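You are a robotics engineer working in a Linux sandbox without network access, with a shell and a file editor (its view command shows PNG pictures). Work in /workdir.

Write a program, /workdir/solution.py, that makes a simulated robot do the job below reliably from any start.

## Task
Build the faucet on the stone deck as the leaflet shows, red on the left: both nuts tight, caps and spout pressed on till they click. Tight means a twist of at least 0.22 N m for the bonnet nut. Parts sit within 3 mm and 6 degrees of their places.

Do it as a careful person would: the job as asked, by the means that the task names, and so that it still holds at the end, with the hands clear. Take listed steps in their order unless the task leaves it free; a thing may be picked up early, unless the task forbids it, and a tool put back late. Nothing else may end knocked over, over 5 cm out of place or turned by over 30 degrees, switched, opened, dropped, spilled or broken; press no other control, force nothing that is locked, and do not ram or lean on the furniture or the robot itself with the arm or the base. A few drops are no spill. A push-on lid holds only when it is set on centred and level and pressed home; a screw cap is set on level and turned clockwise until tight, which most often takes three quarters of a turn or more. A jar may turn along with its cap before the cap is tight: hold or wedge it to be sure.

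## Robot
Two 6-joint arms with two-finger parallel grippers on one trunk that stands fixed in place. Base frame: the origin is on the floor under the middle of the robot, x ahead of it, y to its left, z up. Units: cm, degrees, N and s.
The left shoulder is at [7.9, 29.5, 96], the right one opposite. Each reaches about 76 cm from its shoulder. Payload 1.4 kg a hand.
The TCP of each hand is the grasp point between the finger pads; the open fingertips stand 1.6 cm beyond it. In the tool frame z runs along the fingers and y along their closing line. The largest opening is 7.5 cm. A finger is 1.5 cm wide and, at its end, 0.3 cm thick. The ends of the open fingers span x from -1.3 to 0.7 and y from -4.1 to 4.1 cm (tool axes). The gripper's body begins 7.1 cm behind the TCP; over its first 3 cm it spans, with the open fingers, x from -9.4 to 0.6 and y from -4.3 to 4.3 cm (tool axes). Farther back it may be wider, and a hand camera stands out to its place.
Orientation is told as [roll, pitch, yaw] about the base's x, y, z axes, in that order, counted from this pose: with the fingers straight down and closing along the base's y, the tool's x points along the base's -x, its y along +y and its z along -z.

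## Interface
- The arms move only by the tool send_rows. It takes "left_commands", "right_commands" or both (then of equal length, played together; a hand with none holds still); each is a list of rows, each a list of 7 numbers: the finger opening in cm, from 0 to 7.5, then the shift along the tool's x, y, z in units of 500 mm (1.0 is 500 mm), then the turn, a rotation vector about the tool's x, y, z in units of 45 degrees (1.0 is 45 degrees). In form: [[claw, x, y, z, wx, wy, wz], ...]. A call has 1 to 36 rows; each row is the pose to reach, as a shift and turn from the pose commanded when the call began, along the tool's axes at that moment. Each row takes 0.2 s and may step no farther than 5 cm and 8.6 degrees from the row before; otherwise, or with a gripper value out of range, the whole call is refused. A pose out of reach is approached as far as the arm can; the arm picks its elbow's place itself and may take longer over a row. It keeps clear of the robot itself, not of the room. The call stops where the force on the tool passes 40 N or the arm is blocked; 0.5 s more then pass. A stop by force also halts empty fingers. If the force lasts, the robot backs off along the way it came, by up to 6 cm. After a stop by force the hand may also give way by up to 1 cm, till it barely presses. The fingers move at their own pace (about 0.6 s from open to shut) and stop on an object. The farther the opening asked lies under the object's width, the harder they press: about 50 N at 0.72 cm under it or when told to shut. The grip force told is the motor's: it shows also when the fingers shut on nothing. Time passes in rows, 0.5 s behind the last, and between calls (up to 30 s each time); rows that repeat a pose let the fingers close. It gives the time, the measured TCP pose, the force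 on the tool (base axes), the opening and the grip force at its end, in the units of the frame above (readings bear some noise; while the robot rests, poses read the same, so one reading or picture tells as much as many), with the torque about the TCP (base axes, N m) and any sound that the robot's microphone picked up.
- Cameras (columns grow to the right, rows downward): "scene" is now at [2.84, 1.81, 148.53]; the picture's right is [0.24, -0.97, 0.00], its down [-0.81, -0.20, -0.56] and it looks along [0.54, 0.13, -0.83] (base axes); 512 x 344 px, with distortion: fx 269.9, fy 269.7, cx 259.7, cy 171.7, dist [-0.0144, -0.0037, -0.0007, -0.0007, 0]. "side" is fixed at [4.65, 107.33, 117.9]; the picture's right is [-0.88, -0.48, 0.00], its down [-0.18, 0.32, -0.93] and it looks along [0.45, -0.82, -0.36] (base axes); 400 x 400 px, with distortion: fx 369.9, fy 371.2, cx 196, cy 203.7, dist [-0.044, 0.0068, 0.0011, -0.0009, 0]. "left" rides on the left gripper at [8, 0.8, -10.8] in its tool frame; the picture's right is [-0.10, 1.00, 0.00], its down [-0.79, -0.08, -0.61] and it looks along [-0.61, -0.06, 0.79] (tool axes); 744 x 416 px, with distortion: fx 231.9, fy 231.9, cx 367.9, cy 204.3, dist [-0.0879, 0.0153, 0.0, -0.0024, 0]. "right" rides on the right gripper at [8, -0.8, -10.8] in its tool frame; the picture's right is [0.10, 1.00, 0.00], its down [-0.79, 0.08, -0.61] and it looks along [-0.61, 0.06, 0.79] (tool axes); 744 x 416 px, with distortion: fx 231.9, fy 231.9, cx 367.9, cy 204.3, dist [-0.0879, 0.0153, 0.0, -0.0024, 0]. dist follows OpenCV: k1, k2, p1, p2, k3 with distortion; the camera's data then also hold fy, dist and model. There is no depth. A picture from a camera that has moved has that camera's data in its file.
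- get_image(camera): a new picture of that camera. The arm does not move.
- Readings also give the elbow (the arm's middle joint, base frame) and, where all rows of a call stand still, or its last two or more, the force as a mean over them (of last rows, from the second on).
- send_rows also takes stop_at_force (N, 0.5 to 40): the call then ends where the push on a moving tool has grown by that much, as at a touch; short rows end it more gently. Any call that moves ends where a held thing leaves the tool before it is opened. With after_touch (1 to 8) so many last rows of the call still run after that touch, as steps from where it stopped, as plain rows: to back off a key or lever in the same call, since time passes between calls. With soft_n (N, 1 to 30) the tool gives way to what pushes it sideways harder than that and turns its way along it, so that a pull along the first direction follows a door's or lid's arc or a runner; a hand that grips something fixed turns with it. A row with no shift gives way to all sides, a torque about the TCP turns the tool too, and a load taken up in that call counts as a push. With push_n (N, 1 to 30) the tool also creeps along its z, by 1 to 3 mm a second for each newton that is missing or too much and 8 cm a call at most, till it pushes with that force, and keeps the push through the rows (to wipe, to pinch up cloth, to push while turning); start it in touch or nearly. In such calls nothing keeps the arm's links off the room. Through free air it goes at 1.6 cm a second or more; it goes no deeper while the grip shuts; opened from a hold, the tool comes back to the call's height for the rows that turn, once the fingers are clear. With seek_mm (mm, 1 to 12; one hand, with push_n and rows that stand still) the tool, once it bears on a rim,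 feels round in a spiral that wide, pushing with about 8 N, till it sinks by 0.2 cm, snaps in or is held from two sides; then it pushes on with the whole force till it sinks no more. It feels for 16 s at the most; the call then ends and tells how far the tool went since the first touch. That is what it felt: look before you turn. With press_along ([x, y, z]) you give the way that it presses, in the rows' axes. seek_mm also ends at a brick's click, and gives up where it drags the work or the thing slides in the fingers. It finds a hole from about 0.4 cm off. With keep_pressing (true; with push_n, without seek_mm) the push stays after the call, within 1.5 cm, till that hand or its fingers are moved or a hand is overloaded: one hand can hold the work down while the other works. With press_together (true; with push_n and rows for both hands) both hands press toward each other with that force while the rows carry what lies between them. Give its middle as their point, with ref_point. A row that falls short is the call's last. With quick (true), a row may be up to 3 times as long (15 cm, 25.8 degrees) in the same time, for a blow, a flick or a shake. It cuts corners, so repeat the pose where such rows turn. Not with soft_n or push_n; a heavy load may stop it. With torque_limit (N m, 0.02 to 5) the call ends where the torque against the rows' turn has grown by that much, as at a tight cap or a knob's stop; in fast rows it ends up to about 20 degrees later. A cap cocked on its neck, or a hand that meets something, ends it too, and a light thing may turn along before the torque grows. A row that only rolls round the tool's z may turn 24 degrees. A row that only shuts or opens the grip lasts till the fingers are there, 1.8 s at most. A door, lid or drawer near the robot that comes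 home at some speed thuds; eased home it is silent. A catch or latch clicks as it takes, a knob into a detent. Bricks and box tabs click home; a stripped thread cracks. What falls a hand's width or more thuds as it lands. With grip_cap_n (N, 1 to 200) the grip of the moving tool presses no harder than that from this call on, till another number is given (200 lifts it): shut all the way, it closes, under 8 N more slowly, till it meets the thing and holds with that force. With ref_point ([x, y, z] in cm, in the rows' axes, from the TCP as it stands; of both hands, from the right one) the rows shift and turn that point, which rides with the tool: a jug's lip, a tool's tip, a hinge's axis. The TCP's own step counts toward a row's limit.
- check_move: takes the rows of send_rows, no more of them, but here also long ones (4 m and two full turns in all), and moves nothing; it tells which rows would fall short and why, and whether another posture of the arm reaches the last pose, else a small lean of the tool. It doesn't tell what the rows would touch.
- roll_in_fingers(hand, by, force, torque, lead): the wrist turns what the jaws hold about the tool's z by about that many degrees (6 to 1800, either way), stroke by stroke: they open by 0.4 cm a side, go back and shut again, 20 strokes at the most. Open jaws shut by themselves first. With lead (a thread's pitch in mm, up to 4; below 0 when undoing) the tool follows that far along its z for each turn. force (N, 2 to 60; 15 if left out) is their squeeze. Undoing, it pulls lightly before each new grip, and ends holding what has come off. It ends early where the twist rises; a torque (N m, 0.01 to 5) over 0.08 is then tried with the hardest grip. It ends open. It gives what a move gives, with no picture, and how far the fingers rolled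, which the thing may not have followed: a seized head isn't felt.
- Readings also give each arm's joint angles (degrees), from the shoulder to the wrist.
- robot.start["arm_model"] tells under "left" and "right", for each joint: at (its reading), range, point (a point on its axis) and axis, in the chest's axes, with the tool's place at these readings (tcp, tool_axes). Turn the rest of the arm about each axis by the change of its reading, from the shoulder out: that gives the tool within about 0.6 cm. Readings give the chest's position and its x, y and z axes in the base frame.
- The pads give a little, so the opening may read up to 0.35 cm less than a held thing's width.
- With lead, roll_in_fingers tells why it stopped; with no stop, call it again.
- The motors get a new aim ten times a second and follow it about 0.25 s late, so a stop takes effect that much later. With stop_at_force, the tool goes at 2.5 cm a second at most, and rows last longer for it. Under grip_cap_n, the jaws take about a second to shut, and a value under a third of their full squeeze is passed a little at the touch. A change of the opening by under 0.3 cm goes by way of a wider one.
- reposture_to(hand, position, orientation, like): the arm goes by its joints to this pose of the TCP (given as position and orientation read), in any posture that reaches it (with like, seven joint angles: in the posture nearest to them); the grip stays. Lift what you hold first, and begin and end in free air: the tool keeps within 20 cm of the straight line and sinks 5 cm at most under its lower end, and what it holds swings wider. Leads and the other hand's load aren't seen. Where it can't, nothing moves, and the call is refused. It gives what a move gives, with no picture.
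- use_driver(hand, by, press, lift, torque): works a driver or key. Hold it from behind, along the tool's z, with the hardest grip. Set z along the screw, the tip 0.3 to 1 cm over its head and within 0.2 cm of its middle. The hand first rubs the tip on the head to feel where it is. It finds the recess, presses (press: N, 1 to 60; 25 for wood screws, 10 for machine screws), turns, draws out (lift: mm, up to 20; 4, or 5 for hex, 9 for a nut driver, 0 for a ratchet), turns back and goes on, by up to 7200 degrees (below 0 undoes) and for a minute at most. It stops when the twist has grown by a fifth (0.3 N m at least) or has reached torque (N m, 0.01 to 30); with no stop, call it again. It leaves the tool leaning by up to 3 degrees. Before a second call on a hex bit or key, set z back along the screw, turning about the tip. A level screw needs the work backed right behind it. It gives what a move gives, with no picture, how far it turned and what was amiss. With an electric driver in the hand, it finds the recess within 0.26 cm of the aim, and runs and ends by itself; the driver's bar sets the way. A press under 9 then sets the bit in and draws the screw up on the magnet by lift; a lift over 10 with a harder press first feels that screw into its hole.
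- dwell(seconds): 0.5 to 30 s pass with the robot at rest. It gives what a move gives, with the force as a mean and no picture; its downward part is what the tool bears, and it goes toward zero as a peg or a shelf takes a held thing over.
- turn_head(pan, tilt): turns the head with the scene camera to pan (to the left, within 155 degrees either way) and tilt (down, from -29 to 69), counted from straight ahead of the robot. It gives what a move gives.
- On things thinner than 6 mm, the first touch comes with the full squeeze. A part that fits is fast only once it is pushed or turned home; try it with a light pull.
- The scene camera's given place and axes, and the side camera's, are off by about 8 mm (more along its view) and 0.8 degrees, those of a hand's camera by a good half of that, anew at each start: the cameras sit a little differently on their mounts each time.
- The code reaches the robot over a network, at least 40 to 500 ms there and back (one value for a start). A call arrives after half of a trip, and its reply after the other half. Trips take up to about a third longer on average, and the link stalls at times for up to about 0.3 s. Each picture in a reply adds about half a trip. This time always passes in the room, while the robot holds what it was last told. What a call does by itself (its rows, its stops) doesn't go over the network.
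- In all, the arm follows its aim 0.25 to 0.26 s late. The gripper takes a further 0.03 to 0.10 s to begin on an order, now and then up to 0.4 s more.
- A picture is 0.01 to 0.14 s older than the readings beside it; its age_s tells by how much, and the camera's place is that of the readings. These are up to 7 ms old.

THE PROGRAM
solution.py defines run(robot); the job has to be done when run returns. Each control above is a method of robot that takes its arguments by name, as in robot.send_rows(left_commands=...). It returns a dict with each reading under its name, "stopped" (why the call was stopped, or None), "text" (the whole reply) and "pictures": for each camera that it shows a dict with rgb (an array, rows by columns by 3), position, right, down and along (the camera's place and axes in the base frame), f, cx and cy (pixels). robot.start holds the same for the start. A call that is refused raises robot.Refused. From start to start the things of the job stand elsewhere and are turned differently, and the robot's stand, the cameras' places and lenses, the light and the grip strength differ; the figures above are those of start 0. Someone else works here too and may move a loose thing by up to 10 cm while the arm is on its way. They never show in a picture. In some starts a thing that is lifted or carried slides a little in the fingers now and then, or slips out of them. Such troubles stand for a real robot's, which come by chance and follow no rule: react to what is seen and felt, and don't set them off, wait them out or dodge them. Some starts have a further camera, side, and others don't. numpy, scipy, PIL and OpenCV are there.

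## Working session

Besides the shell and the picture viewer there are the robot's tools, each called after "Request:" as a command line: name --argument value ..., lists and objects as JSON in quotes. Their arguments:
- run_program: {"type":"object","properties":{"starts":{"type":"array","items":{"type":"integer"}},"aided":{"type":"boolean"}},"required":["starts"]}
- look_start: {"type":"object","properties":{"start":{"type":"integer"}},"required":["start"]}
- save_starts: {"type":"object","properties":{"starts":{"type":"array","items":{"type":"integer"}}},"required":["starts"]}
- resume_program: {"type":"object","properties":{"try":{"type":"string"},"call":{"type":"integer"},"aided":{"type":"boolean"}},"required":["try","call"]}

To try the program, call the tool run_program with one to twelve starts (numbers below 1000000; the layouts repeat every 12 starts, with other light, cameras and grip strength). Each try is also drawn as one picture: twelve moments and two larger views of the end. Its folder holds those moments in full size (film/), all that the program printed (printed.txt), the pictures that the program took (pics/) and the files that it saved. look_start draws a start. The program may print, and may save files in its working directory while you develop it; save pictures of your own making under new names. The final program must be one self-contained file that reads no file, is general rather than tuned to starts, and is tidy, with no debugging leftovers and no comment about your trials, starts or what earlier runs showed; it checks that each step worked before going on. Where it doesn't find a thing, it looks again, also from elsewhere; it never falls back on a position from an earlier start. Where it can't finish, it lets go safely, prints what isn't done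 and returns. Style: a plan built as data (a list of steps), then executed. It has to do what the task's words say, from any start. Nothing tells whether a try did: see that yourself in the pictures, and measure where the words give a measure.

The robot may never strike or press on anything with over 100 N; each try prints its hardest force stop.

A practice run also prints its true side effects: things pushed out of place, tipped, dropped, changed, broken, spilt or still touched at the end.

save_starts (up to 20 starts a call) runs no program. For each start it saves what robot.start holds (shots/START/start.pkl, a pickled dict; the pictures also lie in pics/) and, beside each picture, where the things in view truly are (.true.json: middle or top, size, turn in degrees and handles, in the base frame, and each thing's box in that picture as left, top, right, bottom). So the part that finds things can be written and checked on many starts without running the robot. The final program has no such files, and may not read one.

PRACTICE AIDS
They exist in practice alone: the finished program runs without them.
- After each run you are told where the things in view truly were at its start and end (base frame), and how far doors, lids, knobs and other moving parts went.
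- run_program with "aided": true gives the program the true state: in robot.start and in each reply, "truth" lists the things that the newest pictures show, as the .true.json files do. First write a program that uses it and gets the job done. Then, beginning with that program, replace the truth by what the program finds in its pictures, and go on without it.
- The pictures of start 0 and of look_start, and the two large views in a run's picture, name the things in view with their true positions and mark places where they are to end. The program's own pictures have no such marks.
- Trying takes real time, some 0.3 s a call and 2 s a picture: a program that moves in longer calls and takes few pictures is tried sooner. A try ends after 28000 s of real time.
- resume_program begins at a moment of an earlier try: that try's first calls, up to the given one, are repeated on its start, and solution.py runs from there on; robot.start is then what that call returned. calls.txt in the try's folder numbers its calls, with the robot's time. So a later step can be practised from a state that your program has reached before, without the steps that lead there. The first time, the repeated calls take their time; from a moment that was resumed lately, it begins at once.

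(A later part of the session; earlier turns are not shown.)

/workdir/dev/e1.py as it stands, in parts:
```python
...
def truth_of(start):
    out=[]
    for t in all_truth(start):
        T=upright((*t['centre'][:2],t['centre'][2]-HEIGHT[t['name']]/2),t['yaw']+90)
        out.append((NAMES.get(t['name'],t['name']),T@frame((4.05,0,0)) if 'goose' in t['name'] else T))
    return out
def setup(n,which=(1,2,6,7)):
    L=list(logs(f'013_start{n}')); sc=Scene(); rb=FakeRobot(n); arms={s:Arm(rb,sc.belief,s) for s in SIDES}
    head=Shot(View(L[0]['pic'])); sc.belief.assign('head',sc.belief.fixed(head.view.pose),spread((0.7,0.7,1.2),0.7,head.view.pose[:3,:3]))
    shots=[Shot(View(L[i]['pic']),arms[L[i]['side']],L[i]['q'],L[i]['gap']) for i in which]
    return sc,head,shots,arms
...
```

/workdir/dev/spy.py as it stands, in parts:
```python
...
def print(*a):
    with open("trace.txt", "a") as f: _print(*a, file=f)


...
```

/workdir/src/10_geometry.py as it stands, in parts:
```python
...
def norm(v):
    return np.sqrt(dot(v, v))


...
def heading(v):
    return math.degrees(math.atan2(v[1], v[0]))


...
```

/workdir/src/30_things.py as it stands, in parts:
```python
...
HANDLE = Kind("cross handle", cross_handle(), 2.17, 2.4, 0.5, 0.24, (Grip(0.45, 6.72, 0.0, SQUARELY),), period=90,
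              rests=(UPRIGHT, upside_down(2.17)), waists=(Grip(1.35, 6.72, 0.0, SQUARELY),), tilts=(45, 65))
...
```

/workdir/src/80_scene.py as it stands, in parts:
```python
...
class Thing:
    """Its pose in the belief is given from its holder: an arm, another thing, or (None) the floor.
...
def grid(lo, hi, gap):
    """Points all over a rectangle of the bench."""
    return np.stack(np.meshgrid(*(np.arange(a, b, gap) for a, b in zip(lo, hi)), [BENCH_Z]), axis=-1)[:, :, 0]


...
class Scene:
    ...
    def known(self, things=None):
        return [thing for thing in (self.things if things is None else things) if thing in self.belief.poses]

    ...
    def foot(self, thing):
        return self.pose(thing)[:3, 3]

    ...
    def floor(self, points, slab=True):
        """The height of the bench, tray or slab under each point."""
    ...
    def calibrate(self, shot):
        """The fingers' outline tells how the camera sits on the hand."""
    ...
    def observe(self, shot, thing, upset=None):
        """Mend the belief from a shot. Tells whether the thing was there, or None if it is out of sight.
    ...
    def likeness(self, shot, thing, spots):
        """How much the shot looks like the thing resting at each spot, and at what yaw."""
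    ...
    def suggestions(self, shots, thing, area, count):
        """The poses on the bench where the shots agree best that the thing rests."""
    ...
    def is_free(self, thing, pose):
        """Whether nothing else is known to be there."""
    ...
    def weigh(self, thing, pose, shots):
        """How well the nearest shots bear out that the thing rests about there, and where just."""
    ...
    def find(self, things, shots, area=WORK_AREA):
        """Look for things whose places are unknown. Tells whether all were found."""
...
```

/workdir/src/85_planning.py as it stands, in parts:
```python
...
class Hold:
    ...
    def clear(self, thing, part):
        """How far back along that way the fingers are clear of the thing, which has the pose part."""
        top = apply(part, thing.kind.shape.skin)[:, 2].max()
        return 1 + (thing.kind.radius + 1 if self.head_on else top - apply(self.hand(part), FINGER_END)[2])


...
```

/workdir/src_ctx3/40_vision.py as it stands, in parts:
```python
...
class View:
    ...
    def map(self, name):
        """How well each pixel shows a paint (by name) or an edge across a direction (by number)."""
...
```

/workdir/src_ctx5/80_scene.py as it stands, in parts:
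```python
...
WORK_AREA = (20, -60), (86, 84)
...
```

```bash
cd /workdir && cat dev/spy.py; cat dev/build.sh
```

```text
import pickle, time, os, io, traceback
np.set_printoptions(precision=2, suppress=True, linewidth=250)
TRUE_NAME = {'deck': 'faucet deck', 'tall base': 'tall handle base', 'gasket': 'spout gasket', 'low base': 'low spout base', 'spout': 'gooseneck spout'}
RESUME = None
ONLY = None
_print = print
def print(*a):
    with open("trace.txt", "a") as f: _print(*a, file=f)


class Spy:
    def __init__(self, robot):
        self._r, self.start, self.Refused, self.calls, self.truth, self.time, self.log, self.looks = robot, robot.start, robot.Refused, 0, None, 0, [], []
    def __getattr__(self, name):
        if name.startswith("__"): raise AttributeError(name)
        f = getattr(self._r, name)
        def call(**kw):
            self.calls += 1
            r = f(**kw); self.time = r.get("time", self.time)
            if name == "get_image": self.truth, self.pic = r.get("truth"), r["pictures"][kw["camera"]]
            else:
                self.last = r
                ex = [l for l in r["text"].split("\n") if l and not l.startswith(("left", "right", "chest", "head", "time", "stops so"))]
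                if ex: print(f"    [{self.calls}]", " | ".join(ex)[:260])
            return r
        return call


def true_of(w, thing):
    sc = w.scene; c = apply(sc.pose(thing), (-4.05 if thing.kind is SPOUT else 0, 0, thing.kind.height / 2))
    ts = [t for t in w.robot.truth or [] if t["name"] == TRUE_NAME.get(thing.kind.name, thing.kind.name)]
    return (min(ts, key=lambda t: norm(np.array(t["centre"]) - c)) if ts else None), c


def gauge(w):
    t, c = true_of(w, w.scene.deck)
    if t: w.true_deck = upright((*t["centre"][:2], 74), t["yaw"] + 90)
    return w.true_deck @ inverse(w.scene.pose(w.scene.deck)) if hasattr(w, "true_deck") else np.eye(4)


def tell(w, thing):
    t, c = true_of(w, thing)
    if not t: return "(no truth)"
    G = gauge(w); e = apply(G, c) - t["centre"]; s = f"err {e} tilt {t['tilt']}/{angle_between(w.scene.pose(thing)[:3, 2], Z):.0f}"
    if thing.kind.period: s += f" yawerr {wrap(heading((G @ w.scene.pose(thing))[:3, 0]) - t['yaw'] - 90, thing.kind.period):.0f}"
    if thing.holder is not None and hasattr(w, "true_deck"):
        s += f" deckpos {apply(inverse(w.true_deck), t['centre'])[:2]} foot {t['foot_top_z'][0] - 74 - SLAB_TOP:.1f}"
        if thing.kind.period: s += f" yaw {wrap(t['yaw'] + 90 - heading(w.true_deck[:3, 0]), thing.kind.period):.0f}"
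    return s


def patch(cls, name):
    def deco(f):
        old = getattr(cls, name)
        setattr(cls, name, lambda self, *a, **k: f(old, self, *a, **k))
    return deco

SCORES = []
@patch(Scene, "match")
def _(old, self, shot, thing, *a, **k):
    r = old(self, shot, thing, *a, **k); SCORES.append((thing, r[0].score, r[0].share)); return r


class Keeper(pickle.Pickler):
    def persistent_id(self, obj):
        if isinstance(obj, Spy): return "robot"
        if isinstance(obj, (type, Kind)) and getattr(obj, "__module__", "") == Kind.__module__ or isinstance(obj, Kind):
            for k, v in globals().items():
                if v is obj: return k

def dumps(obj):
    f = io.BytesIO(); Keeper(f).dump(obj); return f.getvalue()

def loads(data, robot=None):
    u = pickle.Unpickler(io.BytesIO(data)); u.persistent_load = lambda k: robot if k == "robot" else globals()[k]; return u.load()


@patch(Worker, "look")
def _(old, self, arm, *things):
    SCORES.clear(); view = arm.look()
    os.makedirs("looks", exist_ok=True)
    pic = dict(self.robot.pic); pic["rgb"] = cv2.imencode(".png", pic["rgb"][..., ::-1])[1]
    leg, self.leg = self.leg, None
    open(f"looks/{self.robot.calls:04d}.pkl", "wb").write(dumps(dict(pic=pic, worker=self, side=arm.side, things=things, truth=self.robot.truth)))
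    self.leg = leg; arm.look = lambda: view; SEEN.clear()
    try: shot = old(self, arm, *things)
    finally: del arm.look
    if things:
        main = things[-1]; sc = lambda t: "/".join(f"{s:.2f}"[1:] for th, s, sh in SCORES if th is t)
        print(f"    look[{self.robot.calls}]", " ".join(f"{''.join(x[0] for x in t.kind.name.split())}:{'FT'[int(SEEN[t])]}{sc(t)}" for t in things if SEEN.get(t) is not None), tell(self, main) if self.scene.known([main]) else "")
    return shot

SEEN = {}
@patch(Scene, "observe")
def _(old, self, shot, thing, *a):
    SEEN[thing] = old(self, shot, thing, *a); return SEEN[thing]

@patch(Fitter, "search")
def _(old, self, thing, post):
    n = self.robot.calls
    try: old(self, thing, post)
    finally:
        ts = [(t["centre"], t["tilt"]) for t in self.robot.truth or [] if t["name"] == TRUE_NAME.get(thing.kind.name, thing.kind.name)]
        print(f"  searched[{n}] {thing.kind.name}: truth {ts}", (self.scene.foot(thing), "fitted" * thing.fitted, tell(self, thing)) if self.scene.known([thing]) else "NOT FOUND")

@patch(Worker, "drag")
def _(old, self, thing, hook, slide):
    print(f"  drag {thing.kind.name} at {self.scene.foot(thing)} {hook} {slide}"); return old(self, thing, hook, slide)

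DROPS = {}
@patch(Worker, "pick_up")
def _(old, self, thing, hold):
    old(self, thing, hold); arm = thing.holder; start = int(os.getcwd().split("start")[-1])
    for drop in DROPS.get(start, []):
        if drop[0] is thing.kind:
            DROPS[start].remove(drop); print("  FORCED DROP", drop[1:])
            hand = arm.hand().pose; spot = min(free_spots(self.scene, thing), key=lambda p: norm(p - hand[:3, 3]) + 50 * (p[2] > 78) * (len(drop) < 4))
            goal = swung(hand, turn(hand[:3, 1] * drop[2]), hand[:3, 3]); goal[:3, 3] = spot + Z * drop[1]
            self.travel(arm, within_reach(arm.side, goal, 2)); arm.grip(7.5); self.checked(arm, arm.grip(0.0))

def hold_text(h, T):
    H = h.hand(T); return f"{h.side} lean {h.grip.lean} tip {h.grip.tip}{f' bite {h.grip.bite}' * bool(h.grip.bite)} off {wrap(hand_yaw(H) - heading(outward(h.side, T[:3, 3]))):.0f} spare {solve(h.side, H)[1]:.1f}{' head-on' * h.head_on}"

@patch(Worker, "approach")
def _(old, self, thing, hold):
    print(f"  approach {thing.kind.name} at {self.scene.foot(thing)}", hold_text(hold, self.scene.pose(thing))); return old(self, thing, hold)

@patch(Worker, "creep")
def _(old, self, arm, miss, way, backs):
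    n = self.robot.calls; old(self, arm, miss, way, backs); print(f"    crept in {self.robot.calls - n}, miss", miss() + way * backs[-1])

@patch(Worker, "shut")
def _(old, self, arm, thing):
    try: old(self, arm, thing)
    finally: print(f"    shut gap {arm.gap} force {self.robot.last[arm.side + '_gripper_force']}")

@patch(Worker, "set_down")
def _(old, self, arm, hold, pose, rest):
    print(f"  set_down at {pose[:3, 3]} tilt {angle_between(pose[:3, 2], Z):.0f}", hold_text(hold, pose)); return old(self, arm, hold, pose, rest)

@patch(Fitter, "insert")
def _(old, self, arm, hold, post):
    print(f"  insert", hold_text(hold, self.on_axis(self.held(arm).kind, post, SEATS[self.held(arm).kind].height))); return old(self, arm, hold, post)

@patch(Fitter, "swing")
def _(old, self, arm, pose, angle, **o):
    r = old(self, arm, pose, angle, **o)
    if o: print(f"    swung to {wrap(hand_yaw(arm.hand().pose) - hand_yaw(self.holds[arm].hand(pose))):.0f} of {angle:.0f} F {arm.force} T {arm.torque} gap {arm.gap}")
    return r

@patch(Arm, "press")
def _(old, self, force, rows, *a, **o):
    r = old(self, force, rows, *a, **o); w = self.robot.worker; th = w.held(self)
    print(f"    press[{self.robot.calls}] {force} {o or ''} F {self.force} gap {self.gap}", "foot", apply(inverse(w.scene.pose(w.scene.deck)), w.scene.foot(th)) - Z * SLAB_TOP if th else "")
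    return r

@patch(Arm, "play")
def _(old, self, aims, **o):
    lost = self.aim_lost; r = old(self, aims, **o)
    self.robot.log.append(dict(call=self.robot.calls, side=self.side, aim=aims[-1], lost=lost, read=self.read, F=self.force, T=self.torque, gap=self.gap, o=o, n=len(aims), stopped=r, t=self.robot.time))
    return r

@patch(Worker, "survey")
def _(old, self, things):
    try: old(self, things)
    finally:
        sc = self.scene; print("  surveyed, missing:", [t.kind.name for t in sc.things if not sc.known([t])])
        if self.robot.truth and sc.known([sc.deck]):
            G = gauge(self); print("  off:", [(t.kind.name, round(norm(apply(G, c) - tr["centre"]), 1)) for t in sc.known(sc.parts) for tr, c in [true_of(self, t)] if tr and norm(apply(G, c) - tr["centre"]) > 0.7])


def checkpoint(fitter, index):
    fitter.leg = None; open(f"state_{index}.pkl", "wb").write(dumps((fitter, fitter.robot.calls))); pickle.dump(fitter.robot.log, open("moves.pkl", "wb"))


def run(robot):
    spy = Spy(robot); first = 0; start = int(os.getcwd().split("start")[-1])
    if RESUME:
        fitter, spy.calls = loads(open(f"/workdir/runs/{RESUME[0]}/state_{RESUME[1]}.pkl", "rb").read(), spy); first = RESUME[1]
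    else: fitter = Fitter(spy)
    spy.worker = fitter; failed = []
    try:
        for index, step in enumerate(PLAN):
            if index < first or ONLY and not ONLY(start, index, step): continue
            checkpoint(fitter, index); print(f"STEP {index} {describe(step)} call {spy.calls} t {spy.time} cpu {time.process_time():.0f}")
            if step[1:] and step[1:] in [PLAN[i][1:] for i in failed]: continue
            try: ok = carry_out(fitter, step)
            except Exception: print(traceback.format_exc()); ok = False
            if not ok:
                failed.append(index); print("FAILED", index)
                if len(failed) > 2 or index == 0: break
                with contextlib.suppress(Mishap): fitter.recover()
                if not carry_out(fitter, ("stand_clear",)): break
        carry_out(fitter, ("stand_clear",))
    except Exception: print(traceback.format_exc()); failed.append("crash")
    with contextlib.suppress(Exception): print("CLICKED", [p for p in POSTS if fitter.clicked(p)])
    checkpoint(fitter, "end"); print("END", failed, f"calls {spy.calls} t {spy.time} cpu {time.process_time():.0f}"); _print("END", failed, f"calls {spy.calls} t {spy.time} cpu {time.process_time():.0f}")
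#!/bin/bash
# usage: dev/build.sh extra.py ...   -> solution.py
cd /workdir && cat src/*.py "$@" > solution.py && python3 -m py_compile solution.py && wc -l solution.py
```

```bash
cd /workdir && cat src/40_vision.py && diff <(sed -n '/def weigh/,/def settle/p' src_ctx5/80_scene.py) <(sed -n '/def weigh/,/def settle/p' src/80_scene.py) | head -70; grep -n "cross_handle" -A5 src_ctx5/30_things.py | head -20
```

```text
# ----------------------------------------------------------------------------------------------
# Vision: shapes are matched to pictures by their edges and their paints.
# ----------------------------------------------------------------------------------------------

def ramp(value, none, full):
    return np.clip((value - none) / (full - none), 0, 1)


WOOD = np.array([228, 188, 137])
# Steel mirrors what is around it, so its entry tells what cannot be steel and counts against a match.
PAINTS = {
    DARK: lambda r, g, b: ramp(np.maximum(np.maximum(r, g), b), 130, 60),
    RED: lambda r, g, b: ramp(r / g, 1.6, 2.3),
    BLUE: lambda r, g, b: ramp(b / np.maximum(r, g), 1.15, 1.5),
    BRASS: lambda r, g, b: ramp(b / g, 0.7, 0.5) * ramp(r / g, 1.9, 1.6),
    WHITE: lambda r, g, b: ramp(np.minimum(b, r), 170, 205),
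    SKY: lambda r, g, b: ramp(b / r, 0.85, 1.0),
    STEEL: lambda r, g, b: np.maximum(ramp(np.maximum(r, b), 110, 60), ramp(np.minimum(b / g, np.minimum(g / r, r / b)), 0.65, 0.45)),
}
FAST_PAINTS = DARK, RED, BLUE, BRASS, SKY  # these look the same in the shade of the hand


def sample(image, uv, how=cv2.INTER_LINEAR):
    return cv2.remap(image, uv.astype(np.float32), None, how, borderMode=cv2.BORDER_REPLICATE)


class View:
    """A picture with its camera."""
    BINS, MARGIN = 8, 72

    def __init__(self, picture):
        u, _, vt = np.linalg.svd(np.array([picture["right"], picture["down"], picture["along"]], float).T)
        self.pose = frame(picture["position"], u @ vt)
        self.focal = np.array([picture["f"], picture.get("fy", picture["f"])], float)
        self.centre = np.array([picture["cx"], picture["cy"]], float)
        self.lens = [float(k) for k in picture.get("dist", np.zeros(5))]
        self.rgb = np.asarray(picture["rgb"], np.uint8)
        self.size = np.array(self.rgb.shape[1::-1])

    def halved(self):
        small = object.__new__(View)
        small.pose, small.lens, small.rgb = self.pose, self.lens, cv2.pyrDown(self.rgb)
        small.focal, small.centre, small.size = self.focal / 2, self.centre / 2, np.array(small.rgb.shape[1::-1])
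        return small

    @property
    def eye(self):
        return self.pose[:3, 3]

    def project(self, points):
        local = (points - self.eye) @ self.pose[:3, :3]
        flat = (local[..., 0] + 1j * local[..., 1]) / np.maximum(local[..., 2], 0.35 * norm(local) + 1e-9)
        k1, k2, p1, p2, k3 = self.lens
        r2, skew = abs(flat) ** 2, complex(p2, p1)
        bent = flat * (1 + r2 * (k1 + r2 * (k2 + r2 * k3)) + skew.conjugate() * flat) + 2 * skew * r2
        return np.asarray(bent)[..., None].view(float) * self.focal + self.centre

    def jacobian(self, points):
        """Pixels per cm of each point's shift: n x 2 x 3."""
        uv = self.project(points[:, None] + 0.01 * np.eye(4, 3))
        return (uv[:, :3] - uv[:, 3:]).transpose(0, 2, 1) * 100

    def shows(self, points, margin=3):
        uv = self.project(points)
        return ((uv > margin) & (uv < self.size - 1 - margin)).all(-1)

    def exposed(self):
        """The picture with its brightness and colour cast evened out by the wood of the bench."""
        pixels = self.rgb[::3, ::3].reshape(-1, 3).astype(float)
        r, g, b = pixels.T
        bright = max(np.percentile(r, 90), 100)
        wood = (r > 0.7 * bright) & (abs(b - 0.55 * r) < 0.25 * r) & (abs(g - 0.79 * r) < 0.19 * r)
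        return self.rgb * np.float32(WOOD / np.median(pixels[wood], axis=0) if wood.mean() > 0.05 else 235 / bright)

    @cached_property
    def signal(self):
        """Brightness and two colour differences, scaled so that edges of each count alike."""
        return cv2.transform(np.sqrt(self.exposed() + 20), 22 * np.array([[0.33, 0.34, 0.33], [1, -1, 0], [0.45, 0.45, -0.9]]))

    @cached_property
    def maps(self):
        """How well each pixel shows an edge across each direction, then each paint: 0 to 255."""
        smooth = cv2.GaussianBlur(self.signal, (0, 0), 0.6)
        gx, gy = (cv2.Sobel(smooth, cv2.CV_32F, *order, scale=0.125) for order in ((1, 0), (0, 1)))
        xx, xy, yy = (cv2.transform(a * b, np.ones((1, 3))) for a, b in ((gx, gx), (gx, gy), (gy, gy)))
        strength, even, odd = np.sqrt(xx + yy), xx - yy, 2 * xy
        scale = 1 / ((cv2.magnitude(even, odd) * strength + 1e-3) * (strength + 2.5 + 0.6 * cv2.blur(strength, (9, 9))))
        maps = [np.maximum(even * math.cos(phi) + odd * math.sin(phi), 0) ** 2 * scale
                for phi in np.arange(self.BINS) * 2 * math.pi / self.BINS]
        colours = cv2.split(cv2.GaussianBlur(self.exposed(), (0, 0), 0.6) + np.float32(8))
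        maps += [paint(*colours) for paint in PAINTS.values()]
        return np.array([np.pad(cv2.convertScaleAbs(image, alpha=255), self.MARGIN) for image in maps])


class Sketch:
    """What a view would show of a shape: edge points and painted points, less those hidden."""

    def __init__(self, view, shape, others=Shape(), gap_px=3.0, heeded=PAINTS):
        points, directions = shape.edges(view.eye, gap_px / view.focal[0])
        patches, paints = shape.patches(view.eye)
        spots, count = np.vstack([points, patches]), len(points)
        own = ~shape.hides(spots, view.eye)
        shown = own & view.shows(spots)
        shown[shown] = ~others.hides(spots[shown], view.eye)
        self.share = shown[:count].sum() / max(own[:count].sum(), 1)
        self.points, self.directions = points[shown[:count]], directions[shown[:count]]
        painted = {paint: patches[shown[count:] & (paints == paint)] for paint in heeded}
        self.painted = {paint: spots for paint, spots in painted.items() if len(spots) >= 3}

    def trace(self, view, move):
        """The edge points after the move: in space, in the picture, and their normals there."""
        points, ahead = apply(move, [self.points, self.points + 0.02 * self.directions])
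        uv, onward = view.project(np.array([points, ahead]))
        return points, uv, unit(onward - uv)[:, ::-1] * (1, -1)

    def scores(self, view, move, reach):
        """How well the sketch matches when it is moved and then slid by up to reach pixels."""
        _, uv, normals = self.trace(view, move)
        groups = [(np.round(np.arctan2(normals[:, 1], normals[:, 0]) / np.pi * view.BINS) % view.BINS, uv, 1.0)]
        for paint, points in self.painted.items():
            weight = -0.5 if paint == STEEL else 0.35 / len(self.painted.keys() - {STEEL})
            groups.append((view.BINS + paint, view.project(apply(move, points)), weight))
            if paint == WHITE:
                groups += [(view.BINS + foreign, groups[-1][1], -0.5) for foreign in (RED, BLUE)]
            if paint not in (DARK, STEEL):
                hull = cv2.convexHull(uv.astype(np.float32))[:, 0]
                groups.append((view.BINS + paint, hull + 2.5 * unit(hull - hull.mean(0)), -weight))
        layers = np.concatenate([np.zeros(len(spots)) + layer for layer, spots, _ in groups]).astype(int)
        weights = np.concatenate([np.full(len(spots), weight / len(spots) / 255, np.float32) for _, spots, weight in groups])
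        u, v = (np.vstack([spots for _, spots, _ in groups]).round().clip(0, view.size - 1) + view.MARGIN - reach).astype(int).T
        side = 2 * reach[1] + 1, 2 * reach[0] + 1
        windows = np.lib.stride_tricks.sliding_window_view(view.maps, side, axis=(1, 2))
        return (weights @ windows[layers, v, u].reshape(len(u), -1).astype(np.float32)).reshape(side)


@dataclass
class Match:
    pose: np.ndarray
    score: float = 0.0
    spread: np.ndarray = None
    share: float = 0.0


def edge_offsets(view, uv, normals, reach):
    """For each point: how far along its normal the nearest clear edge lies, and how clear it is."""
    steps = np.arange(-reach - 1, reach + 1.01, 0.5)
    line = uv[:, None] + steps[:, None] * normals[:, None]
    along = normals[:, None, ::-1] * (1, -1)
    lines = np.vstack([line - along, line, line + along])
    colours = sample(view.signal, lines, cv2.INTER_CUBIC).reshape(3, *line.shape[:2], 3).sum(0) / 3
    slope, steps = norm(colours[:, 2:] - colours[:, :-2]), steps[1:-1]
    left, here, right = slope[:, :-2], slope[:, 1:-1], slope[:, 2:]
    merit = (here >= left) * (here > right) * np.sqrt(here) * np.exp(-(steps[1:-1] / reach) ** 2)
    at = np.arange(len(uv)), merit.argmax(1)
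    fine = 0.25 * (left[at] - right[at]) / np.minimum(left[at] - 2 * here[at] + right[at], -1e-6)
    return steps[1:-1][at[1]] + fine.clip(-0.3, 0.3), (merit[at] > 0) * ramp(here[at], 2.0, 14.0)


def refine(view, sketch, start, guess, doubt, pivot, reaches):
    """Pull the sketch (drawn at the pose start) onto the picture's edges, held back by the guess."""
    pose, sure = start, np.linalg.inv(doubt)
    for reach in reaches:
        points, uv, normals = sketch.trace(view, pose @ inverse(start))
        offsets, clear = edge_offsets(view, uv, normals, reach)
        J = (normals[:, None] @ view.jacobian(points) @ step_jacobian(points - pivot))[:, 0]
        strayed, step = step_between(guess, pose, pivot), np.zeros(6)
        for _ in range(3):
            weight = clear / (1 + ((offsets - J @ step) / (0.3 * reach)) ** 2) * min(1.0, 60 / len(uv)) / 0.5 ** 2
            H = J.T @ (J * weight[:, None]) + sure
            step = np.linalg.solve(H, J.T @ (weight * offsets) - sure @ strayed)
        pose = nudged(pose, step, pivot)
    return pose, np.linalg.inv(H)


def locate(view, shape, guess, doubt, pivot, others=Shape(), heeded=FAST_PAINTS):
    """Find a shape near its guessed pose. doubt is the covariance of the guess about the pivot."""
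    sketch = Sketch(view, shape.moved(guess), others, 4.0, heeded)
    if len(sketch.points) < 10:
        return Match(guess, 0.0, doubt)
    each = view.jacobian(sketch.points) @ step_jacobian(sketch.points - pivot)
    J = each.mean(0)
    seen = J @ doubt @ J.T + np.eye(2)
    gain, sure = doubt @ J.T @ np.linalg.inv(seen), np.linalg.inv(doubt)
    reach = np.clip(3 * np.sqrt(np.diag(seen)), 3, 70).astype(int)
    slides = np.stack(np.meshgrid(*(np.arange(-r, r + 1) for r in reach)), axis=-1)
    cost = 0.008 * dot(slides @ np.linalg.inv(seen), slides)
    draws = np.random.default_rng(0).standard_normal((48, 6)) @ np.linalg.cholesky(doubt).T
    draws[0] = 0
    draws -= draws @ (gain @ J).T
    normals = sketch.trace(view, np.eye(4))[2]
    warp = np.std((normals[:, None] @ each)[:, 0] @ draws.T)
    found = []
    for step in draws[:math.ceil(8 * warp ** 2)]:
        scores = cv2.GaussianBlur(sketch.scores(view, nudged(np.eye(4), step, pivot), reach), (0, 0), 0.8) - cost
        found.append((scores.max(), step + gain @ slides.reshape(-1, 2)[scores.argmax()]))
    matches = []
    for _, step in sorted(found, key=lambda item: -item[0])[:3]:
        start = nudged(guess, step, pivot)
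        for reaches, gap in (((5, 3.5, 2.5), 4.0), ((2, 1.5, 1.5), 2.5)):
            sketch = Sketch(view, shape.moved(start), others, gap, heeded)
            if len(sketch.points) < 10:
                break
            drawn, (start, cov) = start, refine(view, sketch, start, guess, doubt, pivot, reaches)
        else:
            strayed = step_between(guess, start, pivot)
            score = sketch.scores(view, start @ inverse(drawn), np.zeros(2, int)).item()
            matches.append(Match(start, score - 0.002 * strayed @ sure @ strayed, cov, sketch.share))
    return max(matches, key=lambda match: match.score, default=Match(guess, 0.0, doubt))
2c2
<         """How well the nearest shots bear out that the thing stands about there, and where just."""
---
>         """How well the nearest shots bear out that the thing rests about there, and where just."""
8c8
<                 match, _ = self.match(shot, thing, self.belief.fixed(pose), doubt)
---
>                 match, _ = self.match(shot, thing, self.belief.fixed(pose), doubt, PAINTS)
12c12
<                     if merits[-1] > 0.5:
---
>                     if merits[-1] > 0.45:
15a16,22
>     def guises(self, thing):
>         """The thing in each way that it may be resting now."""
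>         if thing not in self.last_seen:
>             return [Thing(thing.kind)]
>         on_stand = thing.on_stand and len(thing.kind.stand.cones) > 0
>         return [Thing(thing.kind)] * on_stand + [Thing(thing.kind, rest) for rest in thing.kind.rests]
> 
20,24c27,40
<         offers = [(*self.weigh(alike[0], pose, shots), alike) for kind, alike in missing.items() if alike
<                   for pose in self.suggestions(shots[:1] if kind.large else shots, alike[0], area, len(alike) + 2)]
<         for merit, pose, alike in sorted(offers, key=lambda offer: -offer[0]):
<             if merit > 0.6 and alike and self.is_free(alike[0], pose[:3, 3]):
<                 self.settle(alike.pop(0), pose, shots)
---
>         offers = []
>         for kind, alike in missing.items():
>             for guise in max(map(self.guises, alike), key=len, default=()):
>                 for pose in self.suggestions(shots[:1] if kind.large else shots, guise, area, len(alike) + 2 + 5 * guise.lying):
>                     merit, pose = self.weigh(guise, pose, shots)
>                     if merit > (0.45 if guise.fallen else 0.6):
>                         offers.append((merit - 0.05 * guise.fallen - 0.2 * self.distrust(kind, pose), guise, pose))
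>         for _, guise, pose in sorted(offers, key=lambda offer: -offer[0]):
>             if missing[guise.kind] and self.is_free(guise, pose):
>                 thing = missing[guise.kind].pop(0)
>                 thing.rest, thing.on_stand = guise.rest, guise.on_stand
>                 self.settle(thing, pose)
>                 for shot in shots:
>                     self.observe(shot, thing)
27c43
<     def settle(self, thing, pose, shots):
---
>     def settle(self, thing, pose):
45:def cross_handle():
46-    arm = lathe((1.0, 2.9, 0.49, 0.49, BARE, ""), (2.9, 3.23, 0.68, 0.68, BARE, "f"), (3.23, 3.36, 0.68, 0.57, BARE, "h"))
47-    arm = arm.moved(frame(Z * 1.35, turn(Y * 90))) + Shape(marks=[(x, 0, 2.18 if x < 1 else 1.85, WHITE) for x in (0.8, 1.8, 2.5)])
48-    return lathe((0, 2.17, 1.16, 1.16, STEEL, "fh", 0.44)) + joined([arm.moved(upright(0, yaw)) for yaw in (0, 90, 180, 270)])
49-
50-
--
115:HANDLE = Kind("cross handle", cross_handle(), 2.17, 2.4, 0.5, (Grip(0.45, 6.72, 0.0, (0, 90, 180, 270)),), period=90)
116-RED_CAP = Kind("red index cap", index_cap(RED), 1.46, 1.1, 0.75, CAP_GRIPS)
117-BLUE_CAP = Kind("blue index cap", index_cap(BLUE), 1.46, 1.1, 0.75, CAP_GRIPS)
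118-GASKET = Kind("gasket", lathe((0, 0.5, 2.75, 2.75, DARK, "fh", 0.835)), 0.5, 2.75, 0.8, (Grip(-0.45, 5.45),),
119-              stand=lathe((-0.9, 0, 2.0, 2.0, BARE, "")), raised=0.9, squeeze=12.0)
120-LOW_BASE = Kind("low base", lathe((0, 1.2, 2.69, 2.69, BARE, "fh"), (1.2, 2.1, 2.69, 1.79, STEEL, "h", 0.83)),
```

```bash
cd /workdir/dev && cat lib.py | head -20; diff ../src_ctx5/40_vision.py ../src/40_vision.py | head -80; cat > h8.py <<'E'
from e1 import *
n=int(sys.argv[1]); kind=globals()[sys.argv[2]]
sc,head,shots,arms=setup(n)
for s in shots: sc.calibrate(s)
sc.find([sc.deck],[head]+shots); [sc.observe(s,sc.deck) for s in shots]; sc.find(sc.trays,[head]+shots)
tr=[T for name,T in truth_of(n) if name==kind.name]; print('truth',[T[:2,3].round(1) for T in tr])
g=Thing(kind); oldm=Scene.match; L=[]
def m(self,shot,*a):
    r=oldm(self,shot,*a); L.append(f'{([head]+shots).index(shot)}:{r[0].score:.2f}/{r[0].share:.1f}'); return r
Scene.match=m
for pose in sc.suggestions([head]+shots,g,WORK_AREA,4):
    L.clear(); merit,p=sc.weigh(g,pose,[head]+shots); print(pose[:2,3].round(1),f'{merit:.2f}',p[:3,3].round(1),*L)
E
(python3 h8.py 3 HANDLE > /tmp/m_a.txt;python3 h8.py 0 HANDLE >> /tmp/m_a.txt) & (python3 h8.py 4 HANDLE > /tmp/m_b.txt; python3 h8.py 5 HANDLE >> /tmp/m_b.txt); wait; cat /tmp/m_a.txt /tmp/m_b.txt
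```

```text
import glob, pickle, json, time, sys, os
os.environ['OPENBLAS_NUM_THREADS']='1'
def _load(upto):
    for f in sorted(glob.glob('/workdir/src/*.py')):
        if int(os.path.basename(f)[:2])<=upto: exec(compile(open(f).read(),f,'exec'),globals())
_load(99)
np.set_printoptions(precision=2,suppress=True,linewidth=200)
def overlay(view,ptsets,zoom=4,pad=10,box=None,flip=True,label=None):
    allp=np.vstack(ptsets) if len(ptsets) else None
    if box is None: box=np.r_[allp.min(0)-pad,allp.max(0)+pad]
    x0,y0,x1,y1=[int(v) for v in box]; w,h=view.size
    x0,y0,x1,y1=max(x0,0),max(y0,0),min(x1,w),min(y1,h)
    im=cv2.resize(np.clip(view.exposed()[y0:y1,x0:x1,::-1],0,255).astype(np.uint8),None,fx=zoom,fy=zoom,interpolation=cv2.INTER_CUBIC)
    for P,col in zip(ptsets,[(0,255,0),(255,0,255),(255,255,0),(0,0,255)]*9):
        for u,v in P: cv2.circle(im,(int(round((u-x0+.5)*zoom-.5)),int(round((v-y0+.5)*zoom-.5))),1 if zoom>=3 else 0,col,-1)
    if flip: im=im[::-1,::-1].copy()
    if label: cv2.putText(im,label,(3,14),0,0.45,(0,0,0),3); cv2.putText(im,label,(3,14),0,0.45,(0,255,255),1)
    return im
def pts(view,shape,T,others=None,gap=3.0): return view.project(Sketch(view,shape.moved(T),others or Shape(),gap).points)
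def tile(ims,W=1400):
21a22
> FAST_PAINTS = DARK, RED, BLUE, BRASS, SKY  # these look the same in the shade of the hand
99c100
<     def __init__(self, view, shape, others=Shape(), gap_px=3.0):
---
>     def __init__(self, view, shape, others=Shape(), gap_px=3.0, heeded=PAINTS):
108c109
<         painted = {paint: patches[shown[count:] & (paints == paint)] for paint in set(paints)}
---
>         painted = {paint: patches[shown[count:] & (paints == paint)] for paint in heeded}
123a125,126
>             if paint == WHITE:
>                 groups += [(view.BINS + foreign, groups[-1][1], -0.5) for foreign in (RED, BLUE)]
174c177
< def locate(view, shape, guess, doubt, pivot, others=Shape()):
---
> def locate(view, shape, guess, doubt, pivot, others=Shape(), heeded=FAST_PAINTS):
176c179
<     sketch = Sketch(view, shape.moved(guess), others, 4.0)
---
>     sketch = Sketch(view, shape.moved(guess), others, 4.0, heeded)
199c202
<             sketch = Sketch(view, shape.moved(start), others, gap)
---
>             sketch = Sketch(view, shape.moved(start), others, gap, heeded)
truth [array([38.4, 59.4]), array([ 40.8, -26.4])]
[ 38.9 -27. ] 1.17 [ 39.  -26.8  74.2] 4:0.62/1.0 3:0.59/1.0 2:0.16/0.5
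[43.7 72.3] 0.65 [43.5 72.6 73.5] 1:0.35/1.0 4:0.23/0.9 0:0.21/1.0
[48.5 38.1] 0.50 [48.3 38.1 80.1] 1:0.25/1.0 2:0.25/1.0 4:0.00/0.0 0:0.24/1.0
[52.7 40.2] 0.44 [53.5 39.8 80.6] 1:0.27/0.9 2:0.14/0.8 4:0.00/0.0 0:0.17/0.9
truth [array([35.1, 43.1]), array([40.8,  3.6])]
[34.7 43.8] 1.19 [34.5 44.2 74.1] 1:0.64/1.0 4:0.43/1.0 0:0.36/1.0
[41.   4.5] 0.91 [40.9  4.7 74.4] 2:0.44/1.0 4:0.46/1.0 1:0.49/1.0
[49.1 63.6] 0.51 [49.3 63.3 74.1] 1:0.27/1.0 4:0.08/0.8 0:0.27/1.0
[53.9 42.9] 0.48 [52.7 41.8 80.3] 1:0.22/0.9 2:0.26/0.9 4:0.00/0.0 0:0.26/1.0
truth [array([40.9, 55.2]), array([37. ,  2.3])]
[36.8  2.7] 1.07 [36.7  2.9 73.9] 4:0.53/1.0 2:0.53/1.0 1:0.54/1.0
[50.6 56.7] 0.57 [50.2 57.1 74.5] 1:0.30/0.8 2:0.26/0.7 4:0.00/0.0 0:0.29/1.0
[50.3 30.9] 0.48 [50.1 30.7 80.7] 1:0.28/0.9 2:0.20/0.9 4:0.00/0.0 3:0.21/0.7
[50.6  3.9] 0.43 [51.3  4.9 80.7] 2:0.27/1.0 4:0.16/1.0 1:0.19/1.0
truth [array([37.9, 60.1]), array([43.6, -0.7])]
[50.  57.3] 0.57 [50.  57.8 73.8] 1:0.30/1.0 4:0.22/1.0 0:0.31/1.0
[39.5 59.7] 1.04 [39.8 60.  73.9] 1:0.56/1.0 4:0.34/1.0 0:0.36/1.0
[ 41.3 -29.4] 0.43 [ 41.3 -27.9  73.8] 3:0.26/1.0 4:0.16/1.0 2:0.21/1.0
[41.3 33. ] 0.43 [41.4 33.  80.4] 1:0.23/0.9 2:0.16/0.7 4:0.21/0.7
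```

```bash
cd /workdir && sed -n '/def likeness/,/def weigh/p' src_ctx5/80_scene.py; sed -n '/def settle/,$p' src_ctx5/80_scene.py; sed -n '/def observe/,/def pinch/p' src_ctx5/80_scene.py; cat src/20_shapes.py | sed -n '1,112p'
```

```text
    def likeness(self, shot, thing, spots):
        """How much the shot looks like the thing standing at each spot, and at what yaw."""
        self.camera(shot)
        kind, view = thing.kind, shot.view.halved() if thing.kind.large else shot.view
        middle = Z * kind.height / 2
        near = np.flatnonzero(view.shows(spots + middle) & (norm(spots - view.eye) < (62 if shot.arm else 150)))
        uv = view.project(spots[near] + middle)
        _, tiles = np.unique(uv // (20 if kind.large else 40) @ (1, 1000), return_inverse=True)
        yaws = np.arange(0, kind.period or 1, 5 if kind.large else 18 if kind.period == 90 else 30)
        scores = np.zeros((len(spots), len(yaws)), np.float32)
        for inside in (tiles == tile for tile in range(tiles.max(initial=-1) + 1)):
            anchor = spots[near[inside]].mean(0)
            slides = uv[inside] - view.project(anchor + middle)
            reach = np.ceil(abs(slides).max(0)).astype(int) + 1
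            for i, yaw in enumerate(yaws):
                sketch = Sketch(view, thing.shape.moved(upright(anchor, yaw)))
                if len(sketch.points) < 8 or sketch.share < 0.5:
                    break
                table = cv2.GaussianBlur(sketch.scores(view, np.eye(4), reach), (0, 0), 0.6)
                scores[near[inside], i] = sample(table, (slides + reach)[None])[0]
                if scores[near[inside]].max() < 0.08:
                    break
        return scores.max(1), yaws[scores.argmax(1)]

    def suggestions(self, shots, thing, area, count):
        """The poses on the bench where the shots agree best that the thing stands."""
        kind = thing.kind
        spots = grid(*area, 0.7 if kind.large else 0.3)
        size, spots = spots.shape[:2], spots.reshape(-1, 3)
        spots[:, 2] = self.rest_height(thing, spots)
        scores, yaws = map(np.array, zip(*(self.likeness(shot, thing, spots) for shot in shots)))
        nearby = np.array([cv2.dilate(score.reshape(size), np.ones((5, 5))).ravel() for score in scores])
        agreed, poses = nearby.max(0) * 0.3 + np.sort(nearby, axis=0)[-2:].mean(0) * 0.7, []
        while len(poses) < count and agreed.max() > 0.15:
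            gaps = norm(spots - spots[agreed.argmax()])
            agreed[gaps < kind.radius + 1] = 0
            shot, i = np.unravel_index((scores * (gaps < 1.5)).argmax(), scores.shape)
            if self.is_free(thing, spots[i]):
                poses += [upright(spots[i], yaws[shot, i] + flip) for flip in (0, 180)[:1 + (kind is DECK)]]
        return poses

    def rest_height(self, thing, points):
        return BENCH_Z if thing.kind.large else self.floor(points) + thing.kind.raised * thing.on_stand

    def is_free(self, thing, foot):
        """Whether nothing else is known to stand there."""
        if thing.kind is TRAY:
            return all(norm(self.foot(tray) - foot) > 20 for tray in self.known(self.trays))
        return self.room(foot, self.solids(keep=lambda other, _: other.kind is not TRAY)) > 0.6 * thing.kind.radius

    def resting(self, thing, shift):
        """How unsure the pose of a thing is that was found on the bench."""
        if thing.kind.large:
            return spread((shift, shift, 0.05), (0.15, 0.15, 5))
        return spread((shift, shift, 0.12), (4, 4, 8) if thing.kind is HANDLE else (1, 1, 12))

    def weigh(self, thing, pose, shots):
    def settle(self, thing, pose, shots):
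        foot = pose[:3, 3] * (1, 1, 0)
        height = self.rest_height(thing, foot)
        thing.holder = None
        self.belief.assign(thing, self.belief.fixed(upright(foot + Z * height, heading(pose[:3, 0]))),
                           self.resting(thing, 2.0 if thing is self.deck else 0.6))
        for shot in shots:
            self.observe(shot, thing, 0.7)
    def observe(self, shot, thing, least=0.6, upset=None):
        """Mend the belief from a shot. Tells whether the thing was there, or None if it is out of sight.
        upset is the covariance of a shift that the thing may or may not have made since it was last seen."""
        match, lesson = self.match(shot, thing, self.estimate(thing))
        if match.share < 0.25:
            return None
        least *= thing.kind.plain
        if upset is not None and match.score < 0.95 * thing.kind.plain:
            self.belief.blur(thing, upset)
            other, other_lesson = self.match(shot, thing, self.estimate(thing))
            if other.score > max(match.score + 0.07, least):
                match, lesson = other, other_lesson
            else:
                self.belief.blur(thing, -upset)
        if match.score > least:
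            self.belief.learn(*lesson)
        return match.score > least

    def pinch(self, thing, arm, pad):


# ----------------------------------------------------------------------------------------------
# Shapes: cones and convex blocks, for finding things in pictures and for keeping clear of them.
# ----------------------------------------------------------------------------------------------

BARE, DARK, RED, BLUE, BRASS, WHITE, SKY, STEEL = range(-1, 7)


def dealt(counts):
    """For items that are to get so many points each: each point's item, and its share of the way along it."""
    counts = counts.astype(int)
    item = np.repeat(np.arange(len(counts)), counts)
    return item, ((np.arange(len(item)) - (np.cumsum(counts) - counts)[item] + 0.5) / counts[item])[:, None]


class Shape:
    """cones: rows of foot, axis, length, radius at the foot, slope, paint, whether the foot's and the head's
    rims show as edges, bore. blocks: the planes of each. lines: the ends of the blocks' edges that show.
    marks: rows of a point and the paint there."""

    def __init__(self, cones=(), blocks=(), lines=(), marks=()):
        self.cones, self.blocks = np.reshape(cones, (-1, 13)), list(blocks)
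        self.lines, self.marks = np.reshape(lines, (-1, 2, 3)), np.reshape(marks, (-1, 4))
        self.foot, self.axis = self.cones[:, :3], self.cones[:, 3:6]
        self.length, self.radius, self.slope, self.paint, self.foot_rim, self.head_rim, self.bore = self.cones[:, 6:].T

    def __add__(self, other):
        return joined([self, other])

    def moved(self, T):
        cones = np.hstack([apply(T, self.foot), self.axis @ T[:3, :3].T, self.cones[:, 6:]])
        back = inverse(T) if self.blocks else None
        marks = np.hstack([apply(T, self.marks[:, :3]), self.marks[:, 3:]])
        return Shape(cones, [planes @ back for planes in self.blocks], apply(T, self.lines), marks)

    @cached_property
    def planes(self):
        return np.vstack(self.blocks), np.cumsum([0] + [len(planes) for planes in self.blocks[:-1]])

    def facing(self, eye):
        """For each cone the direction across its axis toward the eye, and the one across both."""
        side = unit(cross(self.axis, eye - self.foot + (1e-5, 2e-5, 3e-5)))
        return cross(side, self.axis), side

    def edges(self, eye, angle):
        """Points on the rims, outlines and lines, about that angle (radians) apart, and the edges' directions."""
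        front, side = self.facing(eye)
        gap = angle * norm(eye - self.foot)
        head, head_radius = self.foot + self.length[:, None] * self.axis, self.radius + self.slope * self.length
        radii = np.array([self.radius * self.foot_rim, head_radius * self.head_rim, self.bore])
        rim, share = dealt(((radii > 0) * 2 * np.maximum(3, np.round(np.pi * radii / gap))).ravel())
        cone, cos, sin = rim % max(len(gap), 1), np.cos(2 * np.pi * share), np.sin(2 * np.pi * share)
        points = [np.vstack([self.foot, head, head])[rim] + radii.ravel()[rim, None] * (cos * front[cone] + sin * side[cone])]
        directions = [cos * side[cone] - sin * front[cone]]

        c = (self.radius + self.slope * dot(eye - self.foot, self.axis)) / np.maximum(dot(eye - self.foot, front), 1e-6)
        cone, share = dealt((abs(c) < 0.98) * np.round(self.length / gap))
        for sign in (-1, 1):
            radial = c[cone, None] * front[cone] + sign * np.sqrt(1 - c[cone, None] ** 2) * side[cone]
            directions.append(self.axis[cone] + self.slope[cone, None] * radial)
            points.append(self.foot[cone] + self.radius[cone, None] * radial + share * self.length[cone, None] * directions[-1])

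        along = self.lines[:, 1] - self.lines[:, 0]
        line, share = dealt(np.maximum(1, np.round(norm(along) / norm(eye - self.lines.mean(1)) / angle / 3)))
        return np.vstack(points + [self.lines[line, 0] + share * along[line]]), unit(np.vstack(directions + [along[line]]))

    def patches(self, eye):
        """Points on the painted surfaces that face the eye and in the bores that it looks into, and their paints."""
        front, side = self.facing(eye)
        share = np.repeat([0.3, 0.7, 1.0, 1.0], [3, 3, 6, 6])
        phi = np.concatenate([[-0.6, 0.0, 0.6] * 2, np.arange(12) * np.pi / 3])[:, None]
        height = np.outer(self.length, share)
        radius = self.radius[:, None] + self.slope[:, None] * height
        radius[:, 6:12], radius[:, 12:] = (radius[:, 6:12] + self.bore[:, None]) / 2, 0.4 * self.bore[:, None]
        points = (self.foot[:, None] + height[..., None] * self.axis[:, None]
                  + radius[..., None] * (np.cos(phi) * front[:, None] + np.sin(phi) * side[:, None]))
        looked_into = (self.bore > 0) & (dot(unit(eye - points[:, -1]), self.axis) > 0.2)
        paints = np.repeat(np.array([self.paint, np.where(looked_into, DARK, BARE)]).T, [12, 6], axis=1)
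        return np.vstack([points[paints != BARE], self.marks[:, :3]]), np.append(paints[paints != BARE], self.marks[:, 3])

    @cached_property
    def skin(self):
        """Points all over the cones."""
        front, side = self.facing(np.array([97.0, 61.0, 13.0]))
        phi, height = np.arange(8)[:, None, None, None] * np.pi / 4, np.outer(np.linspace(0, 1, 4), self.length)[..., None]
        radius = self.radius[:, None] + self.slope[:, None] * height
        return (self.foot + height * self.axis + radius * (np.cos(phi) * front + np.sin(phi) * side)).reshape(-1, 3)

    def distance(self, points):
        """Roughly how far each point lies outside the shape."""
        h = points @ self.axis.T - dot(self.foot, self.axis)
        r2 = dot(points, points)[..., None] - 2 * points @ self.foot.T + dot(self.foot, self.foot) - h * h
        across = np.sqrt(np.maximum(r2, 0)) - self.radius - self.slope * np.clip(h, 0, self.length)
        along = np.maximum(-h, h - self.length)
        gap = np.where((across > 0) & (along > 0), np.hypot(across, along), np.maximum(across, along)).min(-1, initial=99.0)
        if self.blocks:
            planes, starts = self.planes
            gap = np.minimum(gap, np.maximum.reduceat(points @ planes[:, :3].T + planes[:, 3], starts, axis=-1).min(-1))
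        return gap

    def hides(self, points, eye, skin=0.015):
        """Which of the points the shape hides from the eye."""
        ray, hidden = eye - points, np.zeros(len(points), bool)
        if len(self.cones):
            h, dh = points @ self.axis.T - dot(self.foot, self.axis), ray @ self.axis.T + 1e-9
            enters, leaves = (skin - h) / dh, (self.length - skin - h) / dh
            t0, t1 = np.maximum(np.minimum(enters, leaves), 0), np.minimum(np.maximum(enters, leaves), 1)
            r, dr = self.radius - skin + self.slope * h, self.slope * dh
            a = dot(ray, ray)[:, None] - dh * dh - dr * dr
            b = dot(points, ray)[:, None] - ray @ self.foot.T - h * dh - r * dr
            c = dot(points, points)[:, None] - 2 * points @ self.foot.T + dot(self.foot, self.foot) - h * h - r * r
```

```bash
cd /workdir/dev && cat > h9.py <<'E'
from e1 import *
kind=HANDLE
for n in map(int,sys.argv[1:]):
    sc,head,shots,arms=setup(n)
    for s in shots: sc.calibrate(s)
    sc.find([sc.deck],[head]+shots); [sc.observe(s,sc.deck) for s in shots]; sc.find(sc.trays,[head]+shots)
    g=Thing(kind); spots=grid(*WORK_AREA,0.3).reshape(-1,3); spots[:,2]=sc.floor(spots)
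    S=[sc.likeness(s,g,spots)[0] for s in [head]+shots]; ims=[]
    for name,T in truth_of(n):
        if name==kind.name:
            m=norm((spots-T[:3,3])[:,:2])<3; print(n,T[:2,3].round(1),[f'{s[m].max():.2f}@{spots[m][s[m].argmax()][:2].round(1)}' for s in S],'max',[round(float(s.max()),2) for s in S],'free',sc.is_free(g,T))
    print([(sc.foot(t)[:2].round(1),round(heading(sc.pose(t)[:3,0]))) for t in sc.known([sc.deck]+sc.trays)])
E
python3 h9.py 3 4 > /tmp/m_a.txt & python3 h9.py 5 > /tmp/m_b.txt; wait; cat /tmp/m_a.txt /tmp/m_b.txt
```

```text
3 [38.4 59.4] ['0.26@[36.2 57.9]', '0.35@[38.3 59.1]', '0.00@[37.1 56.7]', '0.00@[37.1 56.7]', '0.00@[37.1 56.7]'] max [0.29, 0.36, 0.31, 0.42, 0.47] free True
3 [ 40.8 -26.4] ['0.23@[ 38.9 -26.7]', '0.00@[ 39.5 -29.1]', '0.13@[ 38.  -26.7]', '0.42@[ 39.2 -26.7]', '0.47@[ 38.9 -27. ]'] max [0.29, 0.36, 0.31, 0.42, 0.47] free True
[(array([54. , 25.3]), -1), (array([48.4, -6.6]), -1), (array([49.7, 57.4]), -1)]
4 [40.9 55.2] ['0.18@[38.  54.6]', '0.31@[39.8 56.1]', '0.00@[39.8 52.5]', '0.00@[39.8 52.5]', '0.00@[39.8 52.5]'] max [0.28, 0.39, 0.46, 0.31, 0.4] free True
4 [37.   2.3] ['0.26@[36.8  3. ]', '0.39@[36.8  3. ]', '0.46@[36.8  2.7]', '0.31@[37.1  3.6]', '0.40@[36.8  3.3]'] max [0.28, 0.39, 0.46, 0.31, 0.4] free True
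[(array([55.7, 17.8]), 4), (array([49. , 48.7]), 1), (array([ 50. , -15.1]), -179)]
5 [37.9 60.1] ['0.25@[38.  57.9]', '0.38@[39.5 59.7]', '0.00@[37.1 57.3]', '0.00@[37.1 57.3]', '0.00@[37.1 57.3]'] max [0.34, 0.39, 0.3, 0.28, 0.3] free True
5 [43.6 -0.7] ['0.25@[42.5 -2.1]', '0.26@[44.3 -0.9]', '0.30@[42.8 -2.1]', '0.28@[45.8  0.3]', '0.30@[44.6 -0.9]'] max [0.34, 0.39, 0.3, 0.28, 0.3] free True
[(array([51.7, 24. ]), -120), (array([51.4, 52.1]), 0), (array([ 51.1, -10.1]), 178)]
```

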